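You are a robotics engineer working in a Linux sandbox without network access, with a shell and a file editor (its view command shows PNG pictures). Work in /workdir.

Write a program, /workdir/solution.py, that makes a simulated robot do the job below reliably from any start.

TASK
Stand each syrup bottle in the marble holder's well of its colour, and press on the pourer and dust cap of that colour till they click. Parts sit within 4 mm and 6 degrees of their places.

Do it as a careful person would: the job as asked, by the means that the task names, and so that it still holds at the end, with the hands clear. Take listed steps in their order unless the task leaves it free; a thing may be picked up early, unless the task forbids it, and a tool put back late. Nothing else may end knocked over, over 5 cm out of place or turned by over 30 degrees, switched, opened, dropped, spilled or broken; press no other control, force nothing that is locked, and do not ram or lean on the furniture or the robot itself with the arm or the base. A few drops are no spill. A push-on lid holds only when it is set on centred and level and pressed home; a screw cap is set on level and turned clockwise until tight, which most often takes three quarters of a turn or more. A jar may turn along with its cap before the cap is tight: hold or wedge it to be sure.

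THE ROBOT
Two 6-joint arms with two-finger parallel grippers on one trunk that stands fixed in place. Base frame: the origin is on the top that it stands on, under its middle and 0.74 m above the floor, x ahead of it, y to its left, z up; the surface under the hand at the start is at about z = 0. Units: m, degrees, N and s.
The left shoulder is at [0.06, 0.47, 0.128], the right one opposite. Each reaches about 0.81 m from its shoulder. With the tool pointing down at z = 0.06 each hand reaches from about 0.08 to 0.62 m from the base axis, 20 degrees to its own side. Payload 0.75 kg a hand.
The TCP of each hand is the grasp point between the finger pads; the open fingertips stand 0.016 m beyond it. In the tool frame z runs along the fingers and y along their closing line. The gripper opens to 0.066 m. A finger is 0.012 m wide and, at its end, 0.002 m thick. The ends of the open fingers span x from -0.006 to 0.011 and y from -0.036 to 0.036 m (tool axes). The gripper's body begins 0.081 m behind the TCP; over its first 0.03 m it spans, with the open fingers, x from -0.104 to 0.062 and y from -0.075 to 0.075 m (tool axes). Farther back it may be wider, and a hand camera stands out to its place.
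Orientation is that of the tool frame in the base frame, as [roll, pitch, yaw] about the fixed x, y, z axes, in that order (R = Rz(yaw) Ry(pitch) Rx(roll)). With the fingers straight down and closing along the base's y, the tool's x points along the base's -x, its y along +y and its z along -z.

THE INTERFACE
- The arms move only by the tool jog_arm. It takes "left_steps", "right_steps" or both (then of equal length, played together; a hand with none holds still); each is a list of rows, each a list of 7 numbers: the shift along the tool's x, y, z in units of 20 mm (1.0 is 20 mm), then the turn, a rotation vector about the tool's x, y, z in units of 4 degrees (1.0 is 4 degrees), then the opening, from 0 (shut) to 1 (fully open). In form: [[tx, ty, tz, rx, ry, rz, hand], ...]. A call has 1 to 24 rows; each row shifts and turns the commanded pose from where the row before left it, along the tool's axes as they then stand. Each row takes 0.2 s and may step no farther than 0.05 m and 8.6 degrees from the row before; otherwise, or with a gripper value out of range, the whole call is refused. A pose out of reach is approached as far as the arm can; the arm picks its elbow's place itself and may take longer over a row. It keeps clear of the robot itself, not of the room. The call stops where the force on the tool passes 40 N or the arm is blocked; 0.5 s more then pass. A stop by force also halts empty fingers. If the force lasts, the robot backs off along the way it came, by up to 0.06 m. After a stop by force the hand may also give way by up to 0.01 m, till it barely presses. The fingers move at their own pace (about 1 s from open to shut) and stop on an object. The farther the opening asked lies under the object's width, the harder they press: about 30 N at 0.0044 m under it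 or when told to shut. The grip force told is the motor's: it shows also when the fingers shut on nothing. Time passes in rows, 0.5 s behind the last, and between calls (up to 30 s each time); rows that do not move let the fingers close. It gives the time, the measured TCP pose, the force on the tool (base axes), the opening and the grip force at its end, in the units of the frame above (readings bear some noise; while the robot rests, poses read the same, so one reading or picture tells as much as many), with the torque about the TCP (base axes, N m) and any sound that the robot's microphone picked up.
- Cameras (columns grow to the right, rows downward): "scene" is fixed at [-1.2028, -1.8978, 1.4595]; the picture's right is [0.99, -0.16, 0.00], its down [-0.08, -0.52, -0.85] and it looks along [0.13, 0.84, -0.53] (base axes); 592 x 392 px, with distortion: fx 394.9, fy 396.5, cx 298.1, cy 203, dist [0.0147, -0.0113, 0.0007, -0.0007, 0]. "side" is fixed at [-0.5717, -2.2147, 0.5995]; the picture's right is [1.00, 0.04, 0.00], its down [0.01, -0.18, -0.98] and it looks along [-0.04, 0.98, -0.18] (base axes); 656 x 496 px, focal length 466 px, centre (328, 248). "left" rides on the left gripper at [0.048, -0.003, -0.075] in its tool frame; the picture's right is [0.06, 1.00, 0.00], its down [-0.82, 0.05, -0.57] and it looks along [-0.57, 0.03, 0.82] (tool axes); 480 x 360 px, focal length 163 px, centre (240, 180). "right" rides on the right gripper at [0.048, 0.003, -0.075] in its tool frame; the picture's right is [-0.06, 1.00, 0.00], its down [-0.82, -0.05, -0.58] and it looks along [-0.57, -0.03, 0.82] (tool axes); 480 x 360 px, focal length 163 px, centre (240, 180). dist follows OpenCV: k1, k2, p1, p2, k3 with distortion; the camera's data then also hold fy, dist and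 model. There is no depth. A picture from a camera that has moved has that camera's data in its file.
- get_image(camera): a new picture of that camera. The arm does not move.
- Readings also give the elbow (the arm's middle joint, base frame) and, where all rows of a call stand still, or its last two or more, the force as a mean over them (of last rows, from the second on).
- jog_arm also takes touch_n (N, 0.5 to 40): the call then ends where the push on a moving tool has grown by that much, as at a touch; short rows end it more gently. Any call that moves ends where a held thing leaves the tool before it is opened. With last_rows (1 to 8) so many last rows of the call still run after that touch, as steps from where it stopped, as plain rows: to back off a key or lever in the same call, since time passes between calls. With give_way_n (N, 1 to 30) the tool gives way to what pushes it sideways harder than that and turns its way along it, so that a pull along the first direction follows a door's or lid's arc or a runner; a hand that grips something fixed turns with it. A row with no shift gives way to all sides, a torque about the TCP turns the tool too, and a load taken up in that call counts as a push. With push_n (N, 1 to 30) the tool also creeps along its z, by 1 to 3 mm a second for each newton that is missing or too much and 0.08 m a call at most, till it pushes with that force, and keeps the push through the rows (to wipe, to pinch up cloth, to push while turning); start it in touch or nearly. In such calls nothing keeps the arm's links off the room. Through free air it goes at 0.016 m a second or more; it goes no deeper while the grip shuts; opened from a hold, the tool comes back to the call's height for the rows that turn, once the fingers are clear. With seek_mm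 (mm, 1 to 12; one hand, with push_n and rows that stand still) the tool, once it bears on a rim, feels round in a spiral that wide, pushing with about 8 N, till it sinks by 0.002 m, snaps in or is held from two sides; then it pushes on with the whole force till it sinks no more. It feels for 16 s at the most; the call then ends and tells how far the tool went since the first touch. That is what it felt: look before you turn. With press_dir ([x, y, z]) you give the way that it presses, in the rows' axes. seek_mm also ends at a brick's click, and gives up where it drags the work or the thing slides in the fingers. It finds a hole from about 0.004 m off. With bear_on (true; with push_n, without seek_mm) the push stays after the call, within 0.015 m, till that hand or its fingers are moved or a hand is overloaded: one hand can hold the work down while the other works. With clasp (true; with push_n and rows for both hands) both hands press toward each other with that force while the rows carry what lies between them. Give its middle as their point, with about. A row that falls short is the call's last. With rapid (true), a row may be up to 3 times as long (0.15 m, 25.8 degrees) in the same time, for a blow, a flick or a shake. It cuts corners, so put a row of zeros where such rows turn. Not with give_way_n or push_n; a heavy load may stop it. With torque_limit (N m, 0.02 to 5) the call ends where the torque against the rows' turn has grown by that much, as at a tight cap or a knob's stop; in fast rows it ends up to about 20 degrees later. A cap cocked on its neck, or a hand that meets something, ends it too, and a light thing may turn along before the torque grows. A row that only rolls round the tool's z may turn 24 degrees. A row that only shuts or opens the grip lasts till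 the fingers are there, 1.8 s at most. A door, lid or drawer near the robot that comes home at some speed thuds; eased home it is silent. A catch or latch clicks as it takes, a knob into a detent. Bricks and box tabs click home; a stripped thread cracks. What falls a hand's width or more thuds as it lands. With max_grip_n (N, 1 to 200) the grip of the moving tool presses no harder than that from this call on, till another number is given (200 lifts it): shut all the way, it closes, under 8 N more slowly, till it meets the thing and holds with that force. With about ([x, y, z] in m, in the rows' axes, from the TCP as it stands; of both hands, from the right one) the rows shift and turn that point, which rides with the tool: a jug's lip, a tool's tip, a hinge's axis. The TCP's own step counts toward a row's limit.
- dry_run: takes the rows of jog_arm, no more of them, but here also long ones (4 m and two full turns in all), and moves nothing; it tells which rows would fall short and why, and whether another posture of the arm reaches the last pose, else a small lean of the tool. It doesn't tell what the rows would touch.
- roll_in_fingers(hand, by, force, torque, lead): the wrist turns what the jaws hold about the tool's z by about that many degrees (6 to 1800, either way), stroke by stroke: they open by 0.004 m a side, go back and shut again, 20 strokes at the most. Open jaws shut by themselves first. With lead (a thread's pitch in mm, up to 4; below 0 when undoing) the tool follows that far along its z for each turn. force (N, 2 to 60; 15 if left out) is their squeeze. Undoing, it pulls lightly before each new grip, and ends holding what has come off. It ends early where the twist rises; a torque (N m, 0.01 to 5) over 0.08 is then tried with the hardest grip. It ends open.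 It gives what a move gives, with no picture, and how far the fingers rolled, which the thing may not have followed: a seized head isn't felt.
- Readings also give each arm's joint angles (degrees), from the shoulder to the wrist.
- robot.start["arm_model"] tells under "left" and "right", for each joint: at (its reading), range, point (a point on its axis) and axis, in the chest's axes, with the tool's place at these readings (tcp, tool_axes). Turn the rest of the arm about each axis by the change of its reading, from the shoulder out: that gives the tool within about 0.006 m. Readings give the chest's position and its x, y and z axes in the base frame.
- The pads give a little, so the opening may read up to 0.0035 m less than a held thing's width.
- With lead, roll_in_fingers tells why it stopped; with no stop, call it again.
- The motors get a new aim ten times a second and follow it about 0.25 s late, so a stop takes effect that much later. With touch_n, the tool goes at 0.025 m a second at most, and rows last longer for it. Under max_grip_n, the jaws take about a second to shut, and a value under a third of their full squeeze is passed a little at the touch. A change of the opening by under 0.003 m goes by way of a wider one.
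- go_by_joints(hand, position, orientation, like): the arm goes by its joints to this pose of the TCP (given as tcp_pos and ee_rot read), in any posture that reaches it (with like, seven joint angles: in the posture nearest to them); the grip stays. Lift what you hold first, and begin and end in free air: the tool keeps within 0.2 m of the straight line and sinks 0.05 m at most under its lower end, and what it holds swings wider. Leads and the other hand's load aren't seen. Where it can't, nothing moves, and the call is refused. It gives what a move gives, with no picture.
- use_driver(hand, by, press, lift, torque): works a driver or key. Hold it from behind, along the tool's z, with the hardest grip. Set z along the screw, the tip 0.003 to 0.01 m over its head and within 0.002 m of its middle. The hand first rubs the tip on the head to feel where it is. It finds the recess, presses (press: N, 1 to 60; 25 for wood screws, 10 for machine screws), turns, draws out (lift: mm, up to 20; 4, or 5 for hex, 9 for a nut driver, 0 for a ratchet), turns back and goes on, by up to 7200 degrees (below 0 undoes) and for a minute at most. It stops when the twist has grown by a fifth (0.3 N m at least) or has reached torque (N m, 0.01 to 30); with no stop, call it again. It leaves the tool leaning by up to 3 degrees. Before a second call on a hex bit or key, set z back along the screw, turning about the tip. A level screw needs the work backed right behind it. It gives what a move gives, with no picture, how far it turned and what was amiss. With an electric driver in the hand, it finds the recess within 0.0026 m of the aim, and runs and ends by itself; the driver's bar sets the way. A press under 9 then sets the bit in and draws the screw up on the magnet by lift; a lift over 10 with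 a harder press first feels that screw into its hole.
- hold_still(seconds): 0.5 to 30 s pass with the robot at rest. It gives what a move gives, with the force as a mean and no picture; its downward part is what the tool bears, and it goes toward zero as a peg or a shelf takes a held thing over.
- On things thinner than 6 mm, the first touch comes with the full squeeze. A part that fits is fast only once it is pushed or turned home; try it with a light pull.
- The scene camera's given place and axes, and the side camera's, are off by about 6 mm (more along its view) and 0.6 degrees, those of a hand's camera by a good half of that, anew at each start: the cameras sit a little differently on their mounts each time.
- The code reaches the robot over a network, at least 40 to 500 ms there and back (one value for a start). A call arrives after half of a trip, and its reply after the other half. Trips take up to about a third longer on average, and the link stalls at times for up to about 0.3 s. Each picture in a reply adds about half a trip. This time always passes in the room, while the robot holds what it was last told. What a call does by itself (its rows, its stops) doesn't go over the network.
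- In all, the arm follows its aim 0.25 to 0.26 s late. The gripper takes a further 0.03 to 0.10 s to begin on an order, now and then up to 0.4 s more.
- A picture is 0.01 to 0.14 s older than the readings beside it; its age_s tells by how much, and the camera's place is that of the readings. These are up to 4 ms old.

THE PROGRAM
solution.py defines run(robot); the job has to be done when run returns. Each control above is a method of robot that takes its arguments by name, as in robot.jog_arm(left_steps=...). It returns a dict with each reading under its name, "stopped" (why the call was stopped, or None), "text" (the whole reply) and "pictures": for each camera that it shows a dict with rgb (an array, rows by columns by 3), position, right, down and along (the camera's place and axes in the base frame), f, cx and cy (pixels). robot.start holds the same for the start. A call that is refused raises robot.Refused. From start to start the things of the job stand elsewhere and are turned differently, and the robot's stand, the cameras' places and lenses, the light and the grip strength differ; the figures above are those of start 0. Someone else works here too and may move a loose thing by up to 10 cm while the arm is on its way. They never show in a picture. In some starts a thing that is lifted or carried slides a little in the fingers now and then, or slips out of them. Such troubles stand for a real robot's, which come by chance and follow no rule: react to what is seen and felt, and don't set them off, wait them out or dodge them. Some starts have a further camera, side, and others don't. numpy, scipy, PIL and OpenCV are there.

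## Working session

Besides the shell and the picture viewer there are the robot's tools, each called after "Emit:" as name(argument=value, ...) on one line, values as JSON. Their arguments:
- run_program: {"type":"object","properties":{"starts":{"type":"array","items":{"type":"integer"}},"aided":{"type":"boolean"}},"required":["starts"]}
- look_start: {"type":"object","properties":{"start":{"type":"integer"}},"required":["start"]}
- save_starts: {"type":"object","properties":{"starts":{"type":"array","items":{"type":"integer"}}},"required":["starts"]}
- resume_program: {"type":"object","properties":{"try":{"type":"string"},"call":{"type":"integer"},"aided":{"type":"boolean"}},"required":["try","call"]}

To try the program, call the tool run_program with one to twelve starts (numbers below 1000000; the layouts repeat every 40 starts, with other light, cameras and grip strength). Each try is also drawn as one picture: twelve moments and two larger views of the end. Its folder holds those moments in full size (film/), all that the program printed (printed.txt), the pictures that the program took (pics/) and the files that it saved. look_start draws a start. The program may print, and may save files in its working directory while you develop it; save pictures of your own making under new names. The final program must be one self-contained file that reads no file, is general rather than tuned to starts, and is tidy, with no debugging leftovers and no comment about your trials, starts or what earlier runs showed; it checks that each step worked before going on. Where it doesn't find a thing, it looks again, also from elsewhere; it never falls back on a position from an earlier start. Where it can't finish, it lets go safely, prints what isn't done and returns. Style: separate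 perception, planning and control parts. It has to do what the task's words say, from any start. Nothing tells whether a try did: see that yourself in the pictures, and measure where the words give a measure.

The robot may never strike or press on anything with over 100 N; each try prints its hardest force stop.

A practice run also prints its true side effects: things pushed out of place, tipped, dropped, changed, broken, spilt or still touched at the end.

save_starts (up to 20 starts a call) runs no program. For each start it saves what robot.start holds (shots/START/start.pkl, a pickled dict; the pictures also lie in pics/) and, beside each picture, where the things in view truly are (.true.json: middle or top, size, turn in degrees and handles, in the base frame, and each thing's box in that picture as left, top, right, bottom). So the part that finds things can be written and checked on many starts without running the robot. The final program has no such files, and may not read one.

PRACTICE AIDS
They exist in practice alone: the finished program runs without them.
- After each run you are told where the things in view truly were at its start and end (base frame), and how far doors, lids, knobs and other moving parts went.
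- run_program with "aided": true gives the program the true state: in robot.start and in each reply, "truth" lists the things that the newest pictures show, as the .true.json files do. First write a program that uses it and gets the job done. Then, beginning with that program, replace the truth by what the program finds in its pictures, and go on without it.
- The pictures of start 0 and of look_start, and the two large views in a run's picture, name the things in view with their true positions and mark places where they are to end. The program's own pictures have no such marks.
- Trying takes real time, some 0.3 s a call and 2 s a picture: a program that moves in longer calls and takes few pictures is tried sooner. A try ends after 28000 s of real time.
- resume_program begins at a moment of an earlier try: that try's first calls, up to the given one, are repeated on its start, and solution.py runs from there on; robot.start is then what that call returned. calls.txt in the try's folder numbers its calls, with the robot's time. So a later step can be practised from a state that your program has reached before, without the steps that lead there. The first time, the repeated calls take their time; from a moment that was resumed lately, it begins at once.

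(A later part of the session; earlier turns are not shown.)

```bash
cd /workdir && ls -la . src dev && wc -l src/*.py && cat src/a_geometry.py
```

```text
.:
total 64
drwxr-xr-x  8 agent agent  4096 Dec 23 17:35 .
drwxr-xr-x 22 root  root   4096 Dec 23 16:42 ..
drwxr-xr-x  2 agent agent  4096 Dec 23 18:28 dev
drwxr-xr-x  2 agent agent  4096 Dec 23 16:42 pics
drwxr-xr-x 19 agent agent  4096 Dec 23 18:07 runs
drwxr-xr-x 42 agent agent  4096 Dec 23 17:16 shots
-rw-r--r--  1 agent agent 29946 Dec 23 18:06 solution.py
drwxr-xr-x  2 agent agent  4096 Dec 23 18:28 src
drwxr-xr-x  3 agent agent  4096 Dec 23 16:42 start0

dev:
total 108920
drwxr-xr-x 2 agent agent      4096 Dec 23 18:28 .
drwxr-xr-x 8 agent agent      4096 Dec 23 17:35 ..
-rw-r--r-- 1 agent agent     65988 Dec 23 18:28 _all.py
-rw-r--r-- 1 agent agent       358 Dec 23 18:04 both_branches.txt
-rw-r--r-- 1 agent agent   1869636 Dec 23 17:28 cal1.pkl
-rw-r--r-- 1 agent agent       872 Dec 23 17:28 cal1.py
-rw-r--r-- 1 agent agent      2114 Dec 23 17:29 cal2.py
-rw-r--r-- 1 agent agent      2103 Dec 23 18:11 chroma.py
-rw-r--r-- 1 agent agent       739 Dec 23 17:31 cols.py
-rw-r--r-- 1 agent agent       569 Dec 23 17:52 core.py
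-rw-r--r-- 1 agent agent      1054 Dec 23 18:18 det.py
-rw-r--r-- 1 agent agent       951 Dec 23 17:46 dims.py
-rw-r--r-- 1 agent agent      3804 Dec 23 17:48 dims2.py
-rw-r--r-- 1 agent agent      1691 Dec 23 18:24 dims3.py
-rw-r--r-- 1 agent agent      1800 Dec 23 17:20 e1.py
-rw-r--r-- 1 agent agent      1213 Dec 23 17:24 e2.py
-rw-r--r-- 1 agent agent      1846 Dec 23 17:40 e3.py
-rw-r--r-- 1 agent agent      1019 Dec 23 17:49 e4.py
-rw-r--r-- 1 agent agent      1254 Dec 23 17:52 e5.py
-rw-r--r-- 1 agent agent       411 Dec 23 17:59 e6.py
-rw-r--r-- 1 agent agent      1699 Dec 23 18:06 e7.py
-rw-r--r-- 1 agent agent      2847 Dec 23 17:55 ex2lib.py
-rw-r--r-- 1 agent agent      2272 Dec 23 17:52 ex3lib.py
-rw-r--r-- 1 agent agent      2031 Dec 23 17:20 explib.py
-rw-r--r-- 1 agent agent      4519 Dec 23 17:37 fing.py
-rw-r--r-- 1 agent agent      4224 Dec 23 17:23 hfit.py
-rw-r--r-- 1 agent agent      1002 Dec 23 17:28 kin.py
-rw-r--r-- 1 agent agent      1571 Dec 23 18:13 kp.py
-rw-r--r-- 1 agent agent      1156 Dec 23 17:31 lag.py
-rw-r--r-- 1 agent agent      1160 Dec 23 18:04 lay.py
-rw-r--r-- 1 agent agent       570 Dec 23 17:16 layouts.py
-rw-r--r-- 1 agent agent      1218 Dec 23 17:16 maps.py
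-rw-r--r-- 1 agent agent     88004 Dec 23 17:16 maps0.png
-rw-r--r-- 1 agent agent     88528 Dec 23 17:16 maps1.png
-rw-r--r-- 1 agent agent       997 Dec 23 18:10 ov.py
-rw-r--r-- 1 agent agent       923 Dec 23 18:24 ovl.py
-rw-r--r-- 1 agent agent      2286 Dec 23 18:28 pl.py
-rw-r--r-- 1 agent agent     36335 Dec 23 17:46 rig0.pkl
-rw-r--r-- 1 agent agent     36335 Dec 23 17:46 rig3.pkl
-rw-r--r-- 1 agent agent       372 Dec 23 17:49 rig3c.py
-rw-r--r-- 1 agent agent       337 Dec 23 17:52 sh.py
-rw-r--r-- 1 agent agent 108004861 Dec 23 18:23 sv.pkl
-rw-r--r-- 1 agent agent      1239 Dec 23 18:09 sv.py
-rw-r--r-- 1 agent agent      1106 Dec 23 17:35 t1.py
-rw-r--r-- 1 agent agent       576 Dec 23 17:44 t2.py
-rw-r--r-- 1 agent agent       344 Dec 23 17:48 t3.py
-rw-r--r-- 1 agent agent       447 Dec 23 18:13 t4.py
-rw-r--r-- 1 agent agent      1327 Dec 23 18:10 top.py
-rw-r--r-- 1 agent agent      1202 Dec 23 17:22 util.py
-rw-r--r-- 1 agent agent   1150793 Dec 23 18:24 v.png

src:
total 80
drwxr-xr-x 2 agent agent  4096 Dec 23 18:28 .
drwxr-xr-x 8 agent agent  4096 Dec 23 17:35 ..
-rw-r--r-- 1 agent agent  9008 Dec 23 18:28 a_geometry.py
-rw-r--r-- 1 agent agent 19912 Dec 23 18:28 b_vision.py
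-rw-r--r-- 1 agent agent  7228 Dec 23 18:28 c_parts.py
-rw-r--r-- 1 agent agent 11422 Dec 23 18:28 d_scene.py
-rw-r--r-- 1 agent agent 18418 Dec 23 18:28 e_plan.py
  240 src/a_geometry.py
  393 src/b_vision.py
  131 src/c_parts.py
  203 src/d_scene.py
  326 src/e_plan.py
 1293 total
"""Stand four syrup bottles in their wells, then press on their pourers and dust caps.

The file has five parts: geometry, perception, planning, control and the job itself.
Lengths are in metres, angles in radians, and poses are 4 x 4 matrices.
"""
import itertools
from dataclasses import dataclass, field
from functools import cached_property

import cv2
import numpy as np
from scipy.ndimage import gaussian_filter1d
from scipy.spatial import cKDTree
from scipy.spatial.transform import Rotation

# ======================================================================================
# GEOMETRY: frames, the arms' kinematics and the shapes of the things
# ======================================================================================

DEG = np.pi / 180
UP = np.array([0.0, 0.0, 1.0])
SIDES = ("left", "right")
COLOURS = ("red", "yellow", "green", "purple")
FULL_OPENING = 0.066


def unit(v):
    v = np.asarray(v, float)
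    return v / np.maximum(np.linalg.norm(v, axis=-1, keepdims=True), 1e-12)


def norm(v):
    return np.linalg.norm(v, axis=-1)


def wrap(angle):
    return (angle + np.pi) % (2 * np.pi) - np.pi


def turn(axis, angle):
    """Rotation matrices about the x (0), y (1) or z (2) axis, for any array of angles."""
    angle = np.asarray(angle, float)
    i, j = (axis + 1) % 3, (axis + 2) % 3
    r = np.zeros(angle.shape + (3, 3))
    r[..., axis, axis] = 1
    r[..., i, i] = r[..., j, j] = np.cos(angle)
    r[..., j, i] = np.sin(angle)
    r[..., i, j] = -np.sin(angle)
    return r


def rotation(vector):
    return cv2.Rodrigues(np.asarray(vector, float))[0]


def rotation_vector(matrix):
    return Rotation.from_matrix(matrix).as_rotvec()


def pose(position, matrix=np.eye(3)):
    position, matrix = np.asarray(position, float), np.asarray(matrix, float)
    t = np.zeros(np.broadcast_shapes(position.shape[:-1], matrix.shape[:-2]) + (4, 4))
    t[..., :3, :3], t[..., :3, 3], t[..., 3, 3] = matrix, position, 1
    return t


def inverse(t):
    return pose(-t[:3, :3].T @ t[:3, 3], t[:3, :3].T)


def carry(t, points):
    """Points given in the frame t, expressed in the frame that t is given in."""
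    return np.asarray(points) @ np.swapaxes(t[..., :3, :3], -1, -2) + t[..., None, :3, 3].reshape(
        t.shape[:-2] + (1,) * (np.ndim(points) - 1) + (3,))


def shifted(t, shift):
    return pose(t[..., :3, 3] + shift, t[..., :3, :3])


def nudged(t, step):
    """The pose moved by a six-vector: a shift, then a turn about its own origin."""
    return pose(t[:3, 3] + step[:3], rotation(step[3:6]) @ t[:3, :3])


def difference(t, origin):
    """The six-vector that nudges `origin` to `t`."""
    return np.r_[t[:3, 3] - origin[:3, 3], rotation_vector(t[:3, :3] @ origin[:3, :3].T)]


def square_up(matrix):
    u, _, vt = np.linalg.svd(matrix)
    return u @ vt


def along_axis(axis):
    """A rotation whose z is the given axis."""
    axis = unit(axis)
    swing = np.cross(UP, axis)
    return rotation(unit(swing) * np.arctan2(norm(swing), axis[2]))


def lean(t):
    """The angle of a pose's z from the vertical."""
    return np.arccos(np.clip(t[2, 2], -1, 1))


class Kinematics:
    """One arm: waist, shoulder, elbow, forearm roll, wrist pitch and wrist roll."""

    def __init__(self, model, chest):
        point = np.array(model["point"])[[1, 3, 5]] + chest
        tcp = np.array(model["tcp"]) + chest
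        self.shoulder = point[0]
        self.upper, self.fore, self.hand = norm(np.diff(np.vstack([point, tcp]), axis=0))
        upper = point[1] - point[0]
        heading = np.cross(model["axis"][1], UP)
        self.crank = np.arctan2(upper @ heading, upper[2]) - model["at"][1] * DEG
        self.limits = np.array(model["range"])[[0, 1, 3, 4, 5, 6]] * DEG

    def links(self, q):
        """The elbow, the wrist, the forearm's rotation and the tool's pose."""
        waist = turn(2, q[..., 0])
        upper = waist @ turn(1, q[..., 1] + self.crank)
        fore = waist @ turn(1, q[..., 1] + q[..., 2])
        tool = fore @ turn(2, q[..., 3]) @ turn(1, q[..., 4]) @ turn(2, q[..., 5])
        elbow = self.shoulder + self.upper * upper[..., 2]
        wrist = elbow + self.fore * fore[..., 2]
        return elbow, wrist, fore, pose(wrist + self.hand * tool[..., 2], tool)

    def tool(self, q):
        return self.links(np.asarray(q))[3]

    def jacobian(self, q):
        here = self.tool(q)
        return np.array([difference(t, here) for t in self.tool(q + 1e-5 * np.eye(6))]).T / 1e-5

    def joints(self, t):
        """Joint angles for tool poses, with the elbow up; NaN where the arm is too short."""
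        x, y, z = np.moveaxis(t[..., :3, 3] - self.hand * t[..., :3, 2] - self.shoulder, -1, 0)
        out = np.hypot(x, y)
        cosine = (out ** 2 + z ** 2 - self.upper ** 2 - self.fore ** 2) / (2 * self.upper * self.fore)
        bend = np.arccos(np.where(abs(cosine) < 1, cosine, np.nan))
        raised = np.arctan2(out, z) - np.arctan2(self.fore * np.sin(bend),
                                                 self.upper + self.fore * np.cos(bend))
        waist = np.arctan2(y, x)
        m = np.swapaxes(turn(2, waist) @ turn(1, raised + bend), -1, -2) @ t[..., :3, :3]
        return np.stack([waist, raised - self.crank, bend + self.crank,
                         np.arctan2(m[..., 1, 2], m[..., 0, 2]), np.arccos(np.clip(m[..., 2, 2], -1, 1)),
                         np.arctan2(m[..., 2, 1], -m[..., 2, 0])], axis=-1)

    def slack(self, q):
        """How far joint angles are from a limit or a singular posture; negative when past it."""
        low = np.maximum(self.limits[:, 0] + 3 * DEG, np.array([-180, -180, 30, -160, 14, -180]) * DEG)
        high = np.minimum(self.limits[:, 1] - 3 * DEG, np.array([180, 180, 160, 160, 180, 180]) * DEG)
        out = self.upper * np.sin(q[..., 1] + self.crank) + self.fore * np.sin(q[..., 1] + q[..., 2])
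        slack = np.minimum(np.minimum(q - low, high - q).min(axis=-1), (out - 0.11) / self.fore)
        return np.nan_to_num(slack, nan=-1.0)


HOLDER_SIZE = np.array([0.320, 0.100, 0.042])
WELL_PITCH, WELL_OFFSET, WELL_RADIUS, WELL_DEPTH = 0.076, 0.011, 0.0253, 0.028
LABEL_OFFSET, LABEL_SIZE = -0.034, (0.0645, 0.0206)
STAND_SIZE = np.array([0.235, 0.120, 0.026])
LEAFLET_SIZE, LEAFLET_SETBACK = np.array([0.420, 0.193, 0.265]), 0.135


def well_middle(colour):
    return np.array([(COLOURS.index(colour) - 1.5) * WELL_PITCH, WELL_OFFSET, HOLDER_SIZE[2]])


def label_middle(colour):
    return well_middle(colour) + [0, LABEL_OFFSET - WELL_OFFSET, 0]


def corners(size):
    """The corners of a box that stands on z = 0."""
    return np.array(list(itertools.product((-0.5, 0.5), (-0.5, 0.5), (0, 1)))) * size


def rings(profile, count=16):
    """Points round a profile of (height, radius) pairs."""
    height, radius = np.asarray(profile, float).T
    angle = np.arange(count) * 2 * np.pi / count
    return np.stack([np.outer(radius, np.cos(angle)), np.outer(radius, np.sin(angle)),
                     np.outer(height, np.ones(count))], axis=-1).reshape(-1, 3)


@dataclass(frozen=True)
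class Shape:
    """A solid of revolution that stands on z = 0, as convex profiles of (height, radius) pairs."""
    name: str
    solids: tuple
    tinted: tuple      # the profiles that bear the part's colour
    hold: float        # the height at which it is gripped
    width: float       # the opening that the gripper then reads
    weight: float      # in newtons
    seat: float        # the height of its foot, when home, over the foot of the thing that takes it
    travel: float      # how far it slides in on its way home

    @property
    def height(self):
        return self.solids[-1][-1][0]

    @property
    def radius(self):
        return max(r for solid in self.solids for _, r in solid)

    @property
    def heart(self):
        """The middle of the coloured piece."""
        return UP * (self.tinted[0][0][0] + self.tinted[0][-1][0]) / 2


CORK = ((0.0, 0.0068), (0.016, 0.0075))
COLLAR = ((0.016, 0.0131), (0.0285, 0.0131), (0.031, 0.0071))
BOSS = ((0.031, 0.0065), (0.040, 0.0065))
SPOUT = ((0.040, 0.0035), (0.062, 0.0025))
THIMBLE = ((0.0, 0.0077), (0.0245, 0.0077), (0.027, 0.0053))
BODY = ((0.0, 0.024), (0.085, 0.024), (0.104, 0.012))
NECK = ((0.104, 0.012), (0.125, 0.012))
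SYRUP = ((0.008, 0.021), (0.036, 0.024), (0.076, 0.024), (0.083, 0.022))
BORE, BAND = 0.009, (0.039, 0.073)

BOTTLE = Shape("bottle", (BODY, NECK), (SYRUP,), 0.115, 0.0245, 1.7, HOLDER_SIZE[2] - WELL_DEPTH, WELL_DEPTH)
POURER = Shape("pourer", (CORK, COLLAR, BOSS, SPOUT), (COLLAR, BOSS), 0.0232, 0.0253, 0.1, 0.109, 0.016)
CAP = Shape("dust cap", (THIMBLE,), (THIMBLE,), 0.016, 0.0139, 0.0, 0.040, 0.022)
SHAPES = (BOTTLE, POURER, CAP)


@dataclass(eq=False)
class Part:
    shape: Shape
    colour: str
    base: "Part" = None      # the part that it goes on
    pose: np.ndarray = None  # None while it is in a hand or not found
    done: bool = False

    def __str__(self):
        return f"{self.colour} {self.shape.name}"
```

```bash
cd /workdir && cat src/b_vision.py
```

```text
# ======================================================================================
# PERCEPTION: pictures, outlines and their fit to the edges in a picture
# ======================================================================================

WOOD_CHROMA = np.array([0.35, -0.47])
BRIGHTNESS = np.array([0.3, 0.5, 0.2])
BLUENESS = np.array([-0.4, 0.0, 1.0])
TINT = {"red": np.array([0.75, -0.9, 0.15]), "yellow": np.array([0.0, 0.6, -0.95]),
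        "green": np.array([-0.7, 0.95, -0.2]), "purple": np.array([0.1, -0.85, 0.9])}
LABEL_EDGE = {"red": np.array([0.2, -0.6, -0.4]), "yellow": np.array([0.35, 0.25, -1.0]),
              "green": np.array([-1.0, 0.3, -0.1]), "purple": np.array([-0.2, -0.9, 0.3])}

# One finger's hull and its two sharp edges; y counts outward from the gripping face.
FINGER_HULLS = (
    np.array([[0.009, 0.0, 0.016], [-0.002, 0.0, 0.016], [0.009, 0.001, 0.016], [0.020, 0.002, -0.038],
              [-0.021, 0.004, -0.048], [0.020, 0.022, -0.038], [-0.021, 0.022, -0.048]]),
    np.array([[x, y, z] for y in (0.004, 0.026)
              for x, z in ((0.021, -0.036), (0.029, -0.052), (0.027, -0.065), (-0.02, -0.05), (-0.02, -0.075))]))
FINGER_EDGES = np.array([[[0.00936, 0.00049, 0.016], [0.01797, 0.01719, -0.025]],
                         [[-0.00108, 0.00021, 0.016], [-0.01437, 0.00349, -0.025]]])


class Picture:
    """A hand camera's picture, with the joint readings and the opening that it was taken at."""

    def __init__(self, data, side, joints, opening, rig):
        self.rgb = np.asarray(data["rgb"])
        self.focal = data["f"]
        self.centre = np.array([data["cx"], data["cy"]]) - 0.5
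        self.side, self.joints, self.opening, self.rig = side, joints, opening, rig
        self.held = None  # the shape in the hand and its pose in the tool frame

    @property
    def tool(self):
        return self.rig.tool(self.side, self.joints)

    @property
    def camera(self):
        return self.tool @ self.rig.mount(self.side)

    def pixels(self, seen):
        """Pixels of points that are given in the camera's frame."""
        return self.focal * seen[..., :2] / np.maximum(seen[..., 2:], 1e-3) + self.centre

    def project(self, points):
        return self.pixels(carry(inverse(self.camera), points))

    def on_plane(self, pixels, height):
        """Where the rays through pixels meet a level plane."""
        camera = self.camera
        flat = (np.asarray(pixels, float) - self.centre) / self.focal
        ray = np.concatenate([flat, np.ones_like(flat[..., :1])], axis=-1) @ camera[:3, :3].T
        return camera[:3, 3] + ray * (height - camera[2, 3]) / np.minimum(ray[..., 2:], -1e-3)

    @staticmethod
    def sample(image, pixels, outside=0, blend=cv2.INTER_NEAREST):
        grid = np.clip(np.asarray(pixels, np.float32), -1e4, 1e4)
        flat = grid if grid.ndim == 3 else grid.reshape(-1, 1, 2)
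        if flat.size == 0:
            return np.zeros(grid.shape[:-1] + image.shape[2:], image.dtype)
        values = cv2.remap(image, flat, None, blend, borderValue=(outside,) * 3)
        return values.reshape(grid.shape[:-1] + image.shape[2:])

    def paint(self, mask, seen, value=1):
        """Fill in the convex outline of points that are given in the camera's frame."""
        seen = seen[seen[:, 2] > 0.004]
        if len(seen) > 2:
            corners = np.round(np.clip(self.pixels(seen), -4000, 4000) * 16).astype(np.int32)
            cv2.fillConvexPoly(mask, cv2.convexHull(corners), value, shift=4)

    def blank(self):
        return np.zeros(self.rgb.shape[:2], np.uint8)

    def fingers(self):
        """A mask of what the fingers hide."""
        mask, to_camera = self.blank(), inverse(self.rig.mount(self.side))
        for hull, way in itertools.product(FINGER_HULLS, (-1, 1)):
            self.paint(mask, carry(to_camera, (hull + [0, self.opening / 2, 0]) * [1, way, 1]))
        return mask

    def hand(self):
        """A mask of what the fingers and the thing in them hide."""
        mask = self.fingers()
        if self.held:
            shape, grip = self.held
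            for solid in shape.solids:
                self.paint(mask, carry(inverse(self.rig.mount(self.side)) @ grip, rings(solid)))
        return mask

    @cached_property
    def classes(self):
        """A byte for each pixel: see CLASS."""
        smooth = cv2.GaussianBlur(self.rgb.astype(np.float32), (0, 0), 0.7) + 4
        a, b = np.log(smooth[..., 0] / smooth[..., 1]), np.log(smooth[..., 2] / smooth[..., 1])
        level = smooth.max(axis=2)
        wood = (level > 60) & (abs(a - WOOD_CHROMA[0]) < 0.14) & (abs(b - WOOD_CHROMA[1]) < 0.22)
        cast = (np.median(a[wood]), np.median(b[wood])) if wood.sum() > 3000 else WOOD_CHROMA
        a, b = a - cast[0], b - cast[1]
        bright = np.median(level[wood]) if wood.sum() > 3000 else 130.0
        off = 0.88 * a + 0.47 * b  # wood and all greys lie along a line; this is the distance from it
        grey = (abs(off) < 0.17) & (b > 0.17)
        out = np.zeros(level.shape, np.uint8)
        out[(abs(off) < 0.12) & (b < 0.17) & (b > -0.42)] = CLASS["wood"]
        out[grey & (level > 0.75 * bright)] = CLASS["white"]
        out[grey & (level <= 0.75 * bright) | (level < 0.3 * bright)] = CLASS["dark"]
        clear = off * np.minimum(1, level / 45)
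        out[(clear > 0.24) & (b < 0.42) & (a > 0.2)] = CLASS["red"]
        out[(clear > 0.17) & (b >= 0.42)] = CLASS["purple"]
        out[(clear < -0.2) & (a < -0.3)] = CLASS["green"]
        out[(level > 40) & (a >= -0.3) & ((off < -0.085) & (b < -0.08) | (b < -0.5) & (a < 0.3))] = CLASS["yellow"]
        return out

    def blobs(self, colour, least, hidden=0):
        """The pixels of each patch of a colour."""
        patches = cv2.morphologyEx(((self.classes == CLASS[colour]) & (hidden == 0)).astype(np.uint8),
                                   cv2.MORPH_CLOSE, np.ones((3, 3)))
        count, labels, stats, _ = cv2.connectedComponentsWithStats(patches)
        largest = sorted(range(1, count), key=lambda i: -stats[i, cv2.CC_STAT_AREA])[:12]
        return [np.argwhere(labels == i)[:, ::-1] for i in largest if stats[i, cv2.CC_STAT_AREA] >= least]


CLASS = {name: i + 1 for i, name in enumerate(COLOURS + ("wood", "white", "dark"))}


@dataclass
class Outline:
    """Points on a thing's edges. The `channel` mix of red, green and blue falls going outward."""
    points: np.ndarray
    tangent: np.ndarray
    outward: np.ndarray
    channel: np.ndarray
    group: np.ndarray

    @staticmethod
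    def of(points, tangent, outward, channel, group=0):
        shape = np.shape(points)
        return Outline(*(np.broadcast_to(v, shape) for v in (points, tangent, outward, channel)),
                       np.full(shape[0], group))

    @staticmethod
    def line(start, end, outward, count, channel, group=0):
        share = (np.arange(count)[:, None] + 0.5) / count
        start, end = np.asarray(start, float), np.asarray(end, float)
        return Outline.of(start + share * (end - start), unit(end - start), outward, channel, group)

    @staticmethod
    def circle(centre, radius, count, channel, group=0):
        angle = np.arange(count) * 2 * np.pi / count
        outward = np.stack([np.cos(angle), np.sin(angle), 0 * angle], axis=1)
        return Outline.of(centre + radius * outward, np.cross(UP, outward), outward, channel, group)

    @staticmethod
    def join(parts):
        return Outline(*(np.concatenate(column) for column in zip(*(vars(p).values() for p in parts))))

    def where(self, keep):
        return Outline(*(column[keep] for column in vars(self).values()))


@dataclass
class Fit:
    pose: np.ndarray
    information: np.ndarray
    matched: int
    expected: int

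    @property
    def quality(self):
        return self.matched / max(self.expected, 1)


EDGE_NOISE = 0.6
EDGE_BIAS = np.array([0.15] * 3 + [0.5] * 4)  # how far blur may push each group of edges outward
EDGE_GROUPS = len(EDGE_BIAS)


def find_edges(picture, pixels, normal, channel, reach):
    """How far along each normal the nearest clear edge lies, and whether there is one."""
    steps = np.arange(-reach - 2, reach + 2.01, 0.25)
    strip = picture.sample(picture.rgb.astype(np.float32),
                           pixels[:, None] + steps[None, :, None] * normal[:, None], blend=cv2.INTER_LINEAR)
    fall = -4 * gaussian_filter1d((strip * channel[:, None]).sum(axis=2), 2.5, axis=1, order=1)
    peak = np.zeros_like(fall)
    peak[:, 8:-8] = fall[:, 8:-8] * (fall[:, 8:-8] >= np.maximum(fall[:, 7:-9], fall[:, 9:-7]))
    best = np.clip((peak * np.exp(-0.5 * (steps / reach) ** 2)).argmax(axis=1), 1, len(steps) - 2)
    row = np.arange(len(best))
    before, top, after = fall[row, best - 1], fall[row, best], fall[row, best + 1]
    fine = np.clip(0.5 * (before - after) / np.minimum(before - 2 * top + after, -1e-6), -1, 1)
    return steps[best] + 0.25 * fine, peak[row, best] > 2.2


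def edge_equations(picture, camera, hidden, outline, at, reach):
    """For each visible point of an outline: its miss in pixels and how a nudge changes that."""
    relative = inverse(camera) @ at
    seen = carry(relative, outline.points)
    pixels = picture.pixels(seen)
    visible = (seen[:, 2] > 0.01) & (picture.sample(hidden, pixels, outside=1) == 0)
    outline, seen, pixels = outline.where(visible), seen[visible], pixels[visible]
    plane = np.cross(seen, outline.tangent @ relative[:3, :3].T)
    plane *= np.sign((plane * (outline.outward @ relative[:3, :3].T)).sum(axis=1))[:, None]
    plane /= np.maximum(norm(plane[:, :2]), 1e-12)[:, None]
    if not visible.any():
        return np.zeros((0, 6 + EDGE_GROUPS)), np.zeros(0), 0
    miss, found = find_edges(picture, pixels, plane[:, :2], outline.channel, reach)
    slope = (plane * picture.focal / seen[:, 2:]) @ camera[:3, :3].T
    rows = np.hstack([slope, np.cross(outline.points @ at[:3, :3].T, slope), np.eye(EDGE_GROUPS)[outline.group]])
    return rows[found], miss[found], int(visible.sum())


def fit_outline(views, outline_of, guess, spread, reaches=(5, 3, 2, 1.5), start=None):
    """Fit a thing's pose to its edges in views, each a picture, its camera's pose and a mask.

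    `outline_of` gives the outline as seen from a point in the thing's frame; `spread` holds
    the standard deviations, or the covariance, of the six-vector by which `guess` may be off.
    """
    spread = np.asarray(spread, float)
    covariance = spread if spread.ndim == 2 else np.diag(spread ** 2)
    prior = np.diag(np.r_[np.zeros(6), EDGE_BIAS ** -2])
    prior[:6, :6] = np.linalg.inv(covariance)
    edge = np.ones((9, 9), np.uint8)
    views = [(picture, camera, cv2.dilate(np.pad(hidden[1:-1, 1:-1], 1, constant_values=1), edge[:5, :5]))
             for picture, camera, hidden in views]
    at = guess if start is None else start
    for reach in reaches:
        parts = [edge_equations(picture, camera, hidden, outline_of(carry(inverse(at), camera[:3, 3])), at, reach)
                 for picture, camera, hidden in views]
        rows, miss = np.vstack([p[0] for p in parts]), np.concatenate([p[1] for p in parts])
        offset, step = np.r_[difference(at, guess), np.zeros(EDGE_GROUPS)], np.zeros(6 + EDGE_GROUPS)
        for scale in reach * np.array([1.0, 0.5, 0.3, 0.25, 0.25]):
            weight = 1 / (1 + ((miss - rows @ step) / scale) ** 2) / EDGE_NOISE ** 2
            data = rows.T * weight @ rows
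            step = np.linalg.solve(data + prior, rows.T * weight @ miss - prior @ offset)
        at = nudged(at, step)
    bias = np.linalg.inv(data[6:, 6:] + prior[6:, 6:])
    return Fit(at, data[:6, :6] - data[:6, 6:] @ bias @ data[6:, :6],
               int((abs(miss - rows @ step) < 0.7).sum()), sum(p[2] for p in parts))


# ---- the holder, which also serves as the target that the arms are calibrated on ----

def rectangle(middle, size, counts, channel, group):
    x, y = np.diag([size[0], size[1], 0])[:2] / 2
    return [Outline.line(middle + way * across - 0.85 * run, middle + way * across + 0.85 * run,
                         way * unit(across), count, channel, group)
            for run, across, count in ((x, y, counts[0]), (y, x, counts[1])) for way in (-1, 1)]


HOLDER_OUTLINE = Outline.join(
    rectangle(UP * HOLDER_SIZE[2], HOLDER_SIZE, (40, 14), BLUENESS, 0)
    + [Outline.circle(well_middle(c), WELL_RADIUS, 24, -BRIGHTNESS, 1) for c in COLOURS]
    + [side for c in COLOURS for side in rectangle(label_middle(c), LABEL_SIZE, (10, 4), LABEL_EDGE[c], 2)])


def holder_guesses(picture):
    """Poses of the holder at which a row of coloured patches would be its labels."""
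    spots = {}
    for colour in COLOURS:
        spots[colour] = []
        for pixels in picture.blobs(colour, 12):
            (x, y), size, _ = cv2.minAreaRect(picture.on_plane(pixels, HOLDER_SIZE[2])[:, :2].astype(np.float32))
            if 0.045 < max(size) < 0.09 and 0.009 < min(size) < 0.05:
                spots[colour].append(np.array([x, y]))
    guesses = []
    for first, second in itertools.combinations(COLOURS, 2):
        span = label_middle(second)[0] - label_middle(first)[0]
        for a, b in itertools.product(spots[first], spots[second]):
            if abs(norm(b - a) / span - 1) < 0.2:
                heading = turn(2, np.arctan2(*(b - a)[::-1]))
                middle = (label_middle(first) + label_middle(second)) / 2 * [1, 1, 0]
                at = pose(np.r_[(a + b) / 2, 0] - heading @ middle, heading)
                votes = sum(any(norm(carry(at, label_middle(c))[:2] - s) < 0.02 for s in spots[c]) for c in COLOURS)
                guesses.append((votes, span, at))
    return [g[2] for g in sorted(guesses, key=lambda g: (-g[0], -g[1]))[:3]]


def sight_holder(picture, guess=None, hidden=None):
    """The holder's fit in one picture, or None. Without a guess it is looked for anywhere."""
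    views = [(picture, picture.camera, picture.fingers() if hidden is None else hidden)]
    spread = [0.02] * 3 + [5 * DEG] * 3
    tries = [(guess, (4, 3, 2, 1.5))] if guess is not None else [
        (g, (8, 6, 5, 4, 3, 2, 1.5)) for g in holder_guesses(picture)]
    for at, reaches in tries:
        fit = fit_outline(views, lambda eye: HOLDER_OUTLINE, at, spread, reaches)
        if fit.matched > 90 and fit.quality > 0.62 and lean(fit.pose) < 12 * DEG and abs(fit.pose[2, 3]) < 0.04:
            return fit
    return None


def sight_fingers(picture):
    """The fit of the tool frame to the fingers' edges, in the tool frame as modelled, or None."""
    sides = []
    for way in (-1, 1):
        for (tip, root), outward, used in zip((FINGER_EDGES + [0, picture.opening / 2, 0]) * [1, way, 1],
                                              ([1, 0, 0], [0, -way, 0]), (0.75, 0.95)):
            sides.append(Outline.line(tip + 0.08 * (root - tip), tip + used * (root - tip), outward, 24, -BRIGHTNESS))
    outline, mount = Outline.join(sides), picture.rig.mount(picture.side)
    level = cv2.GaussianBlur(np.minimum(picture.rgb.max(axis=2), 70).astype(np.float32), (0, 0), 2)
    shifts = 0.0015 * np.array(list(itertools.product(range(-7, 8), range(-6, 7), range(-9, 10))))
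    contrast = sum(way * picture.sample(level, picture.pixels(carry(
        inverse(mount), shifts[:, None] + (outline.points + way * 0.0015 * outline.outward)[::3]))).sum(axis=1)
        for way in (-1, 1))
    fit = fit_outline([(picture, mount, picture.blank())], lambda eye: outline, np.eye(4),
                      [0.005] * 3 + [0.4 * DEG] * 3, (5, 3, 2, 1.5), start=pose(shifts[contrast.argmax()]))
    return fit if fit.quality > 0.8 else None


class Rig:
    """What the readings leave out: each arm's joint offsets, its base's shift, its camera's seat.

    These and the holder's pose are solved for together from sightings of holder and fingers.
    """

    SPREAD = np.r_[np.array([0.7, 0.6, 0.6, 2.5, 2.5, 3.0]) * DEG, 0.008, 0.004, 0.003,
                   [0.004] * 3, [0.25 * DEG] * 3]
    JITTER = np.diag(np.r_[[0.0003] * 3, [0.06 * DEG] * 3] ** 2)

    def __init__(self, start):
        chest = np.array(start["chest position"])
        self.arms, self.seats, self.errors = {}, {}, {side: np.zeros(15) for side in SIDES}
        self.holders, self.sightings = [], []
        for side in SIDES:
            model = start["arm_model"][side]
            self.arms[side] = Kinematics(model, chest)
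            tool = pose(np.array(model["tcp"]) + chest, square_up(np.array(model["tool_axes"]).T))
            self.seats[side] = inverse(tool) @ self.read_camera(start["pictures"][side])

    @staticmethod
    def read_camera(data):
        return pose(data["position"], square_up(np.array([data["right"], data["down"], data["along"]]).T))

    def picture(self, side, data, opening):
        joints = self.arms[side].joints(self.read_camera(data) @ inverse(self.seats[side]))
        return Picture(data, side, joints, opening, self)

    def tool(self, side, joints):
        """Where the tool truly is at these joint readings."""
        error = self.errors[side]
        return shifted(self.arms[side].tool(joints + error[:6]), error[6:9])

    def joints(self, side, tool):
        """The joint readings at which the tool truly is at this pose."""
        error = self.errors[side]
        return self.arms[side].joints(shifted(tool, -error[6:9])) - error[:6]

    def mount(self, side):
        return nudged(self.seats[side], self.errors[side][9:])

    @property
    def holder(self):
        x, y, heading = self.holders[-1]
        return pose([x, y, 0], turn(2, heading))

    def place_holder(self, at):
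        """Begin anew with the holder's pose; earlier sightings keep the pose that it had then."""
        self.holders.append(np.array([at[0, 3], at[1, 3], np.arctan2(at[1, 0], at[0, 0])]))

    def add(self, picture, fit, of_holder=True):
        camera = picture.camera if of_holder else self.mount(picture.side)
        axes = np.kron(np.eye(2), camera[:3, :3])
        covariance = axes.T @ np.linalg.inv(fit.information + 100 * np.eye(6)) @ axes + self.JITTER
        self.sightings.append((picture.side, picture.joints, len(self.holders) - 1 if of_holder else None,
                               inverse(camera) @ fit.pose, np.linalg.inv(np.linalg.cholesky(covariance))))

    def misfit(self, sighting):
        side, joints, epoch, seen, whiten = sighting
        expected = inverse(self.mount(side))
        if epoch is not None:
            x, y, heading = self.holders[epoch]
            expected = expected @ inverse(self.tool(side, joints)) @ pose([x, y, 0], turn(2, heading))
        return whiten @ difference(expected, seen)

    def solve(self, rounds=4):
        blocks = [self.errors[side] for side in SIDES] + self.holders
        starts = np.cumsum([0] + [len(block) for block in blocks])
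        stiffness = np.r_[self.SPREAD ** -2, self.SPREAD ** -2, np.zeros(3 * len(self.holders))]
        for number in range(rounds):
            matrix, pull = np.diag(stiffness + 1e-3), -stiffness * np.concatenate(blocks)
            for sighting in self.sightings:
                misfit, slope = self.misfit(sighting), np.zeros((6, starts[-1]))
                for index in [SIDES.index(sighting[0])] + ([] if sighting[2] is None else [2 + sighting[2]]):
                    for i in range(len(blocks[index])):
                        blocks[index][i] += 1e-6
                        slope[:, starts[index] + i] = (self.misfit(sighting) - misfit) / 1e-6
                        blocks[index][i] -= 1e-6
                weight = 1 / (1 + misfit @ misfit / 25) if number or rounds == 1 else 1.0
                matrix += weight * slope.T @ slope
                pull -= weight * slope.T @ misfit
            step = np.linalg.solve(matrix, pull)
            for block, first in zip(blocks, starts):
                block += step[first:first + len(block)]
        self.covariance = np.linalg.inv(matrix)
```

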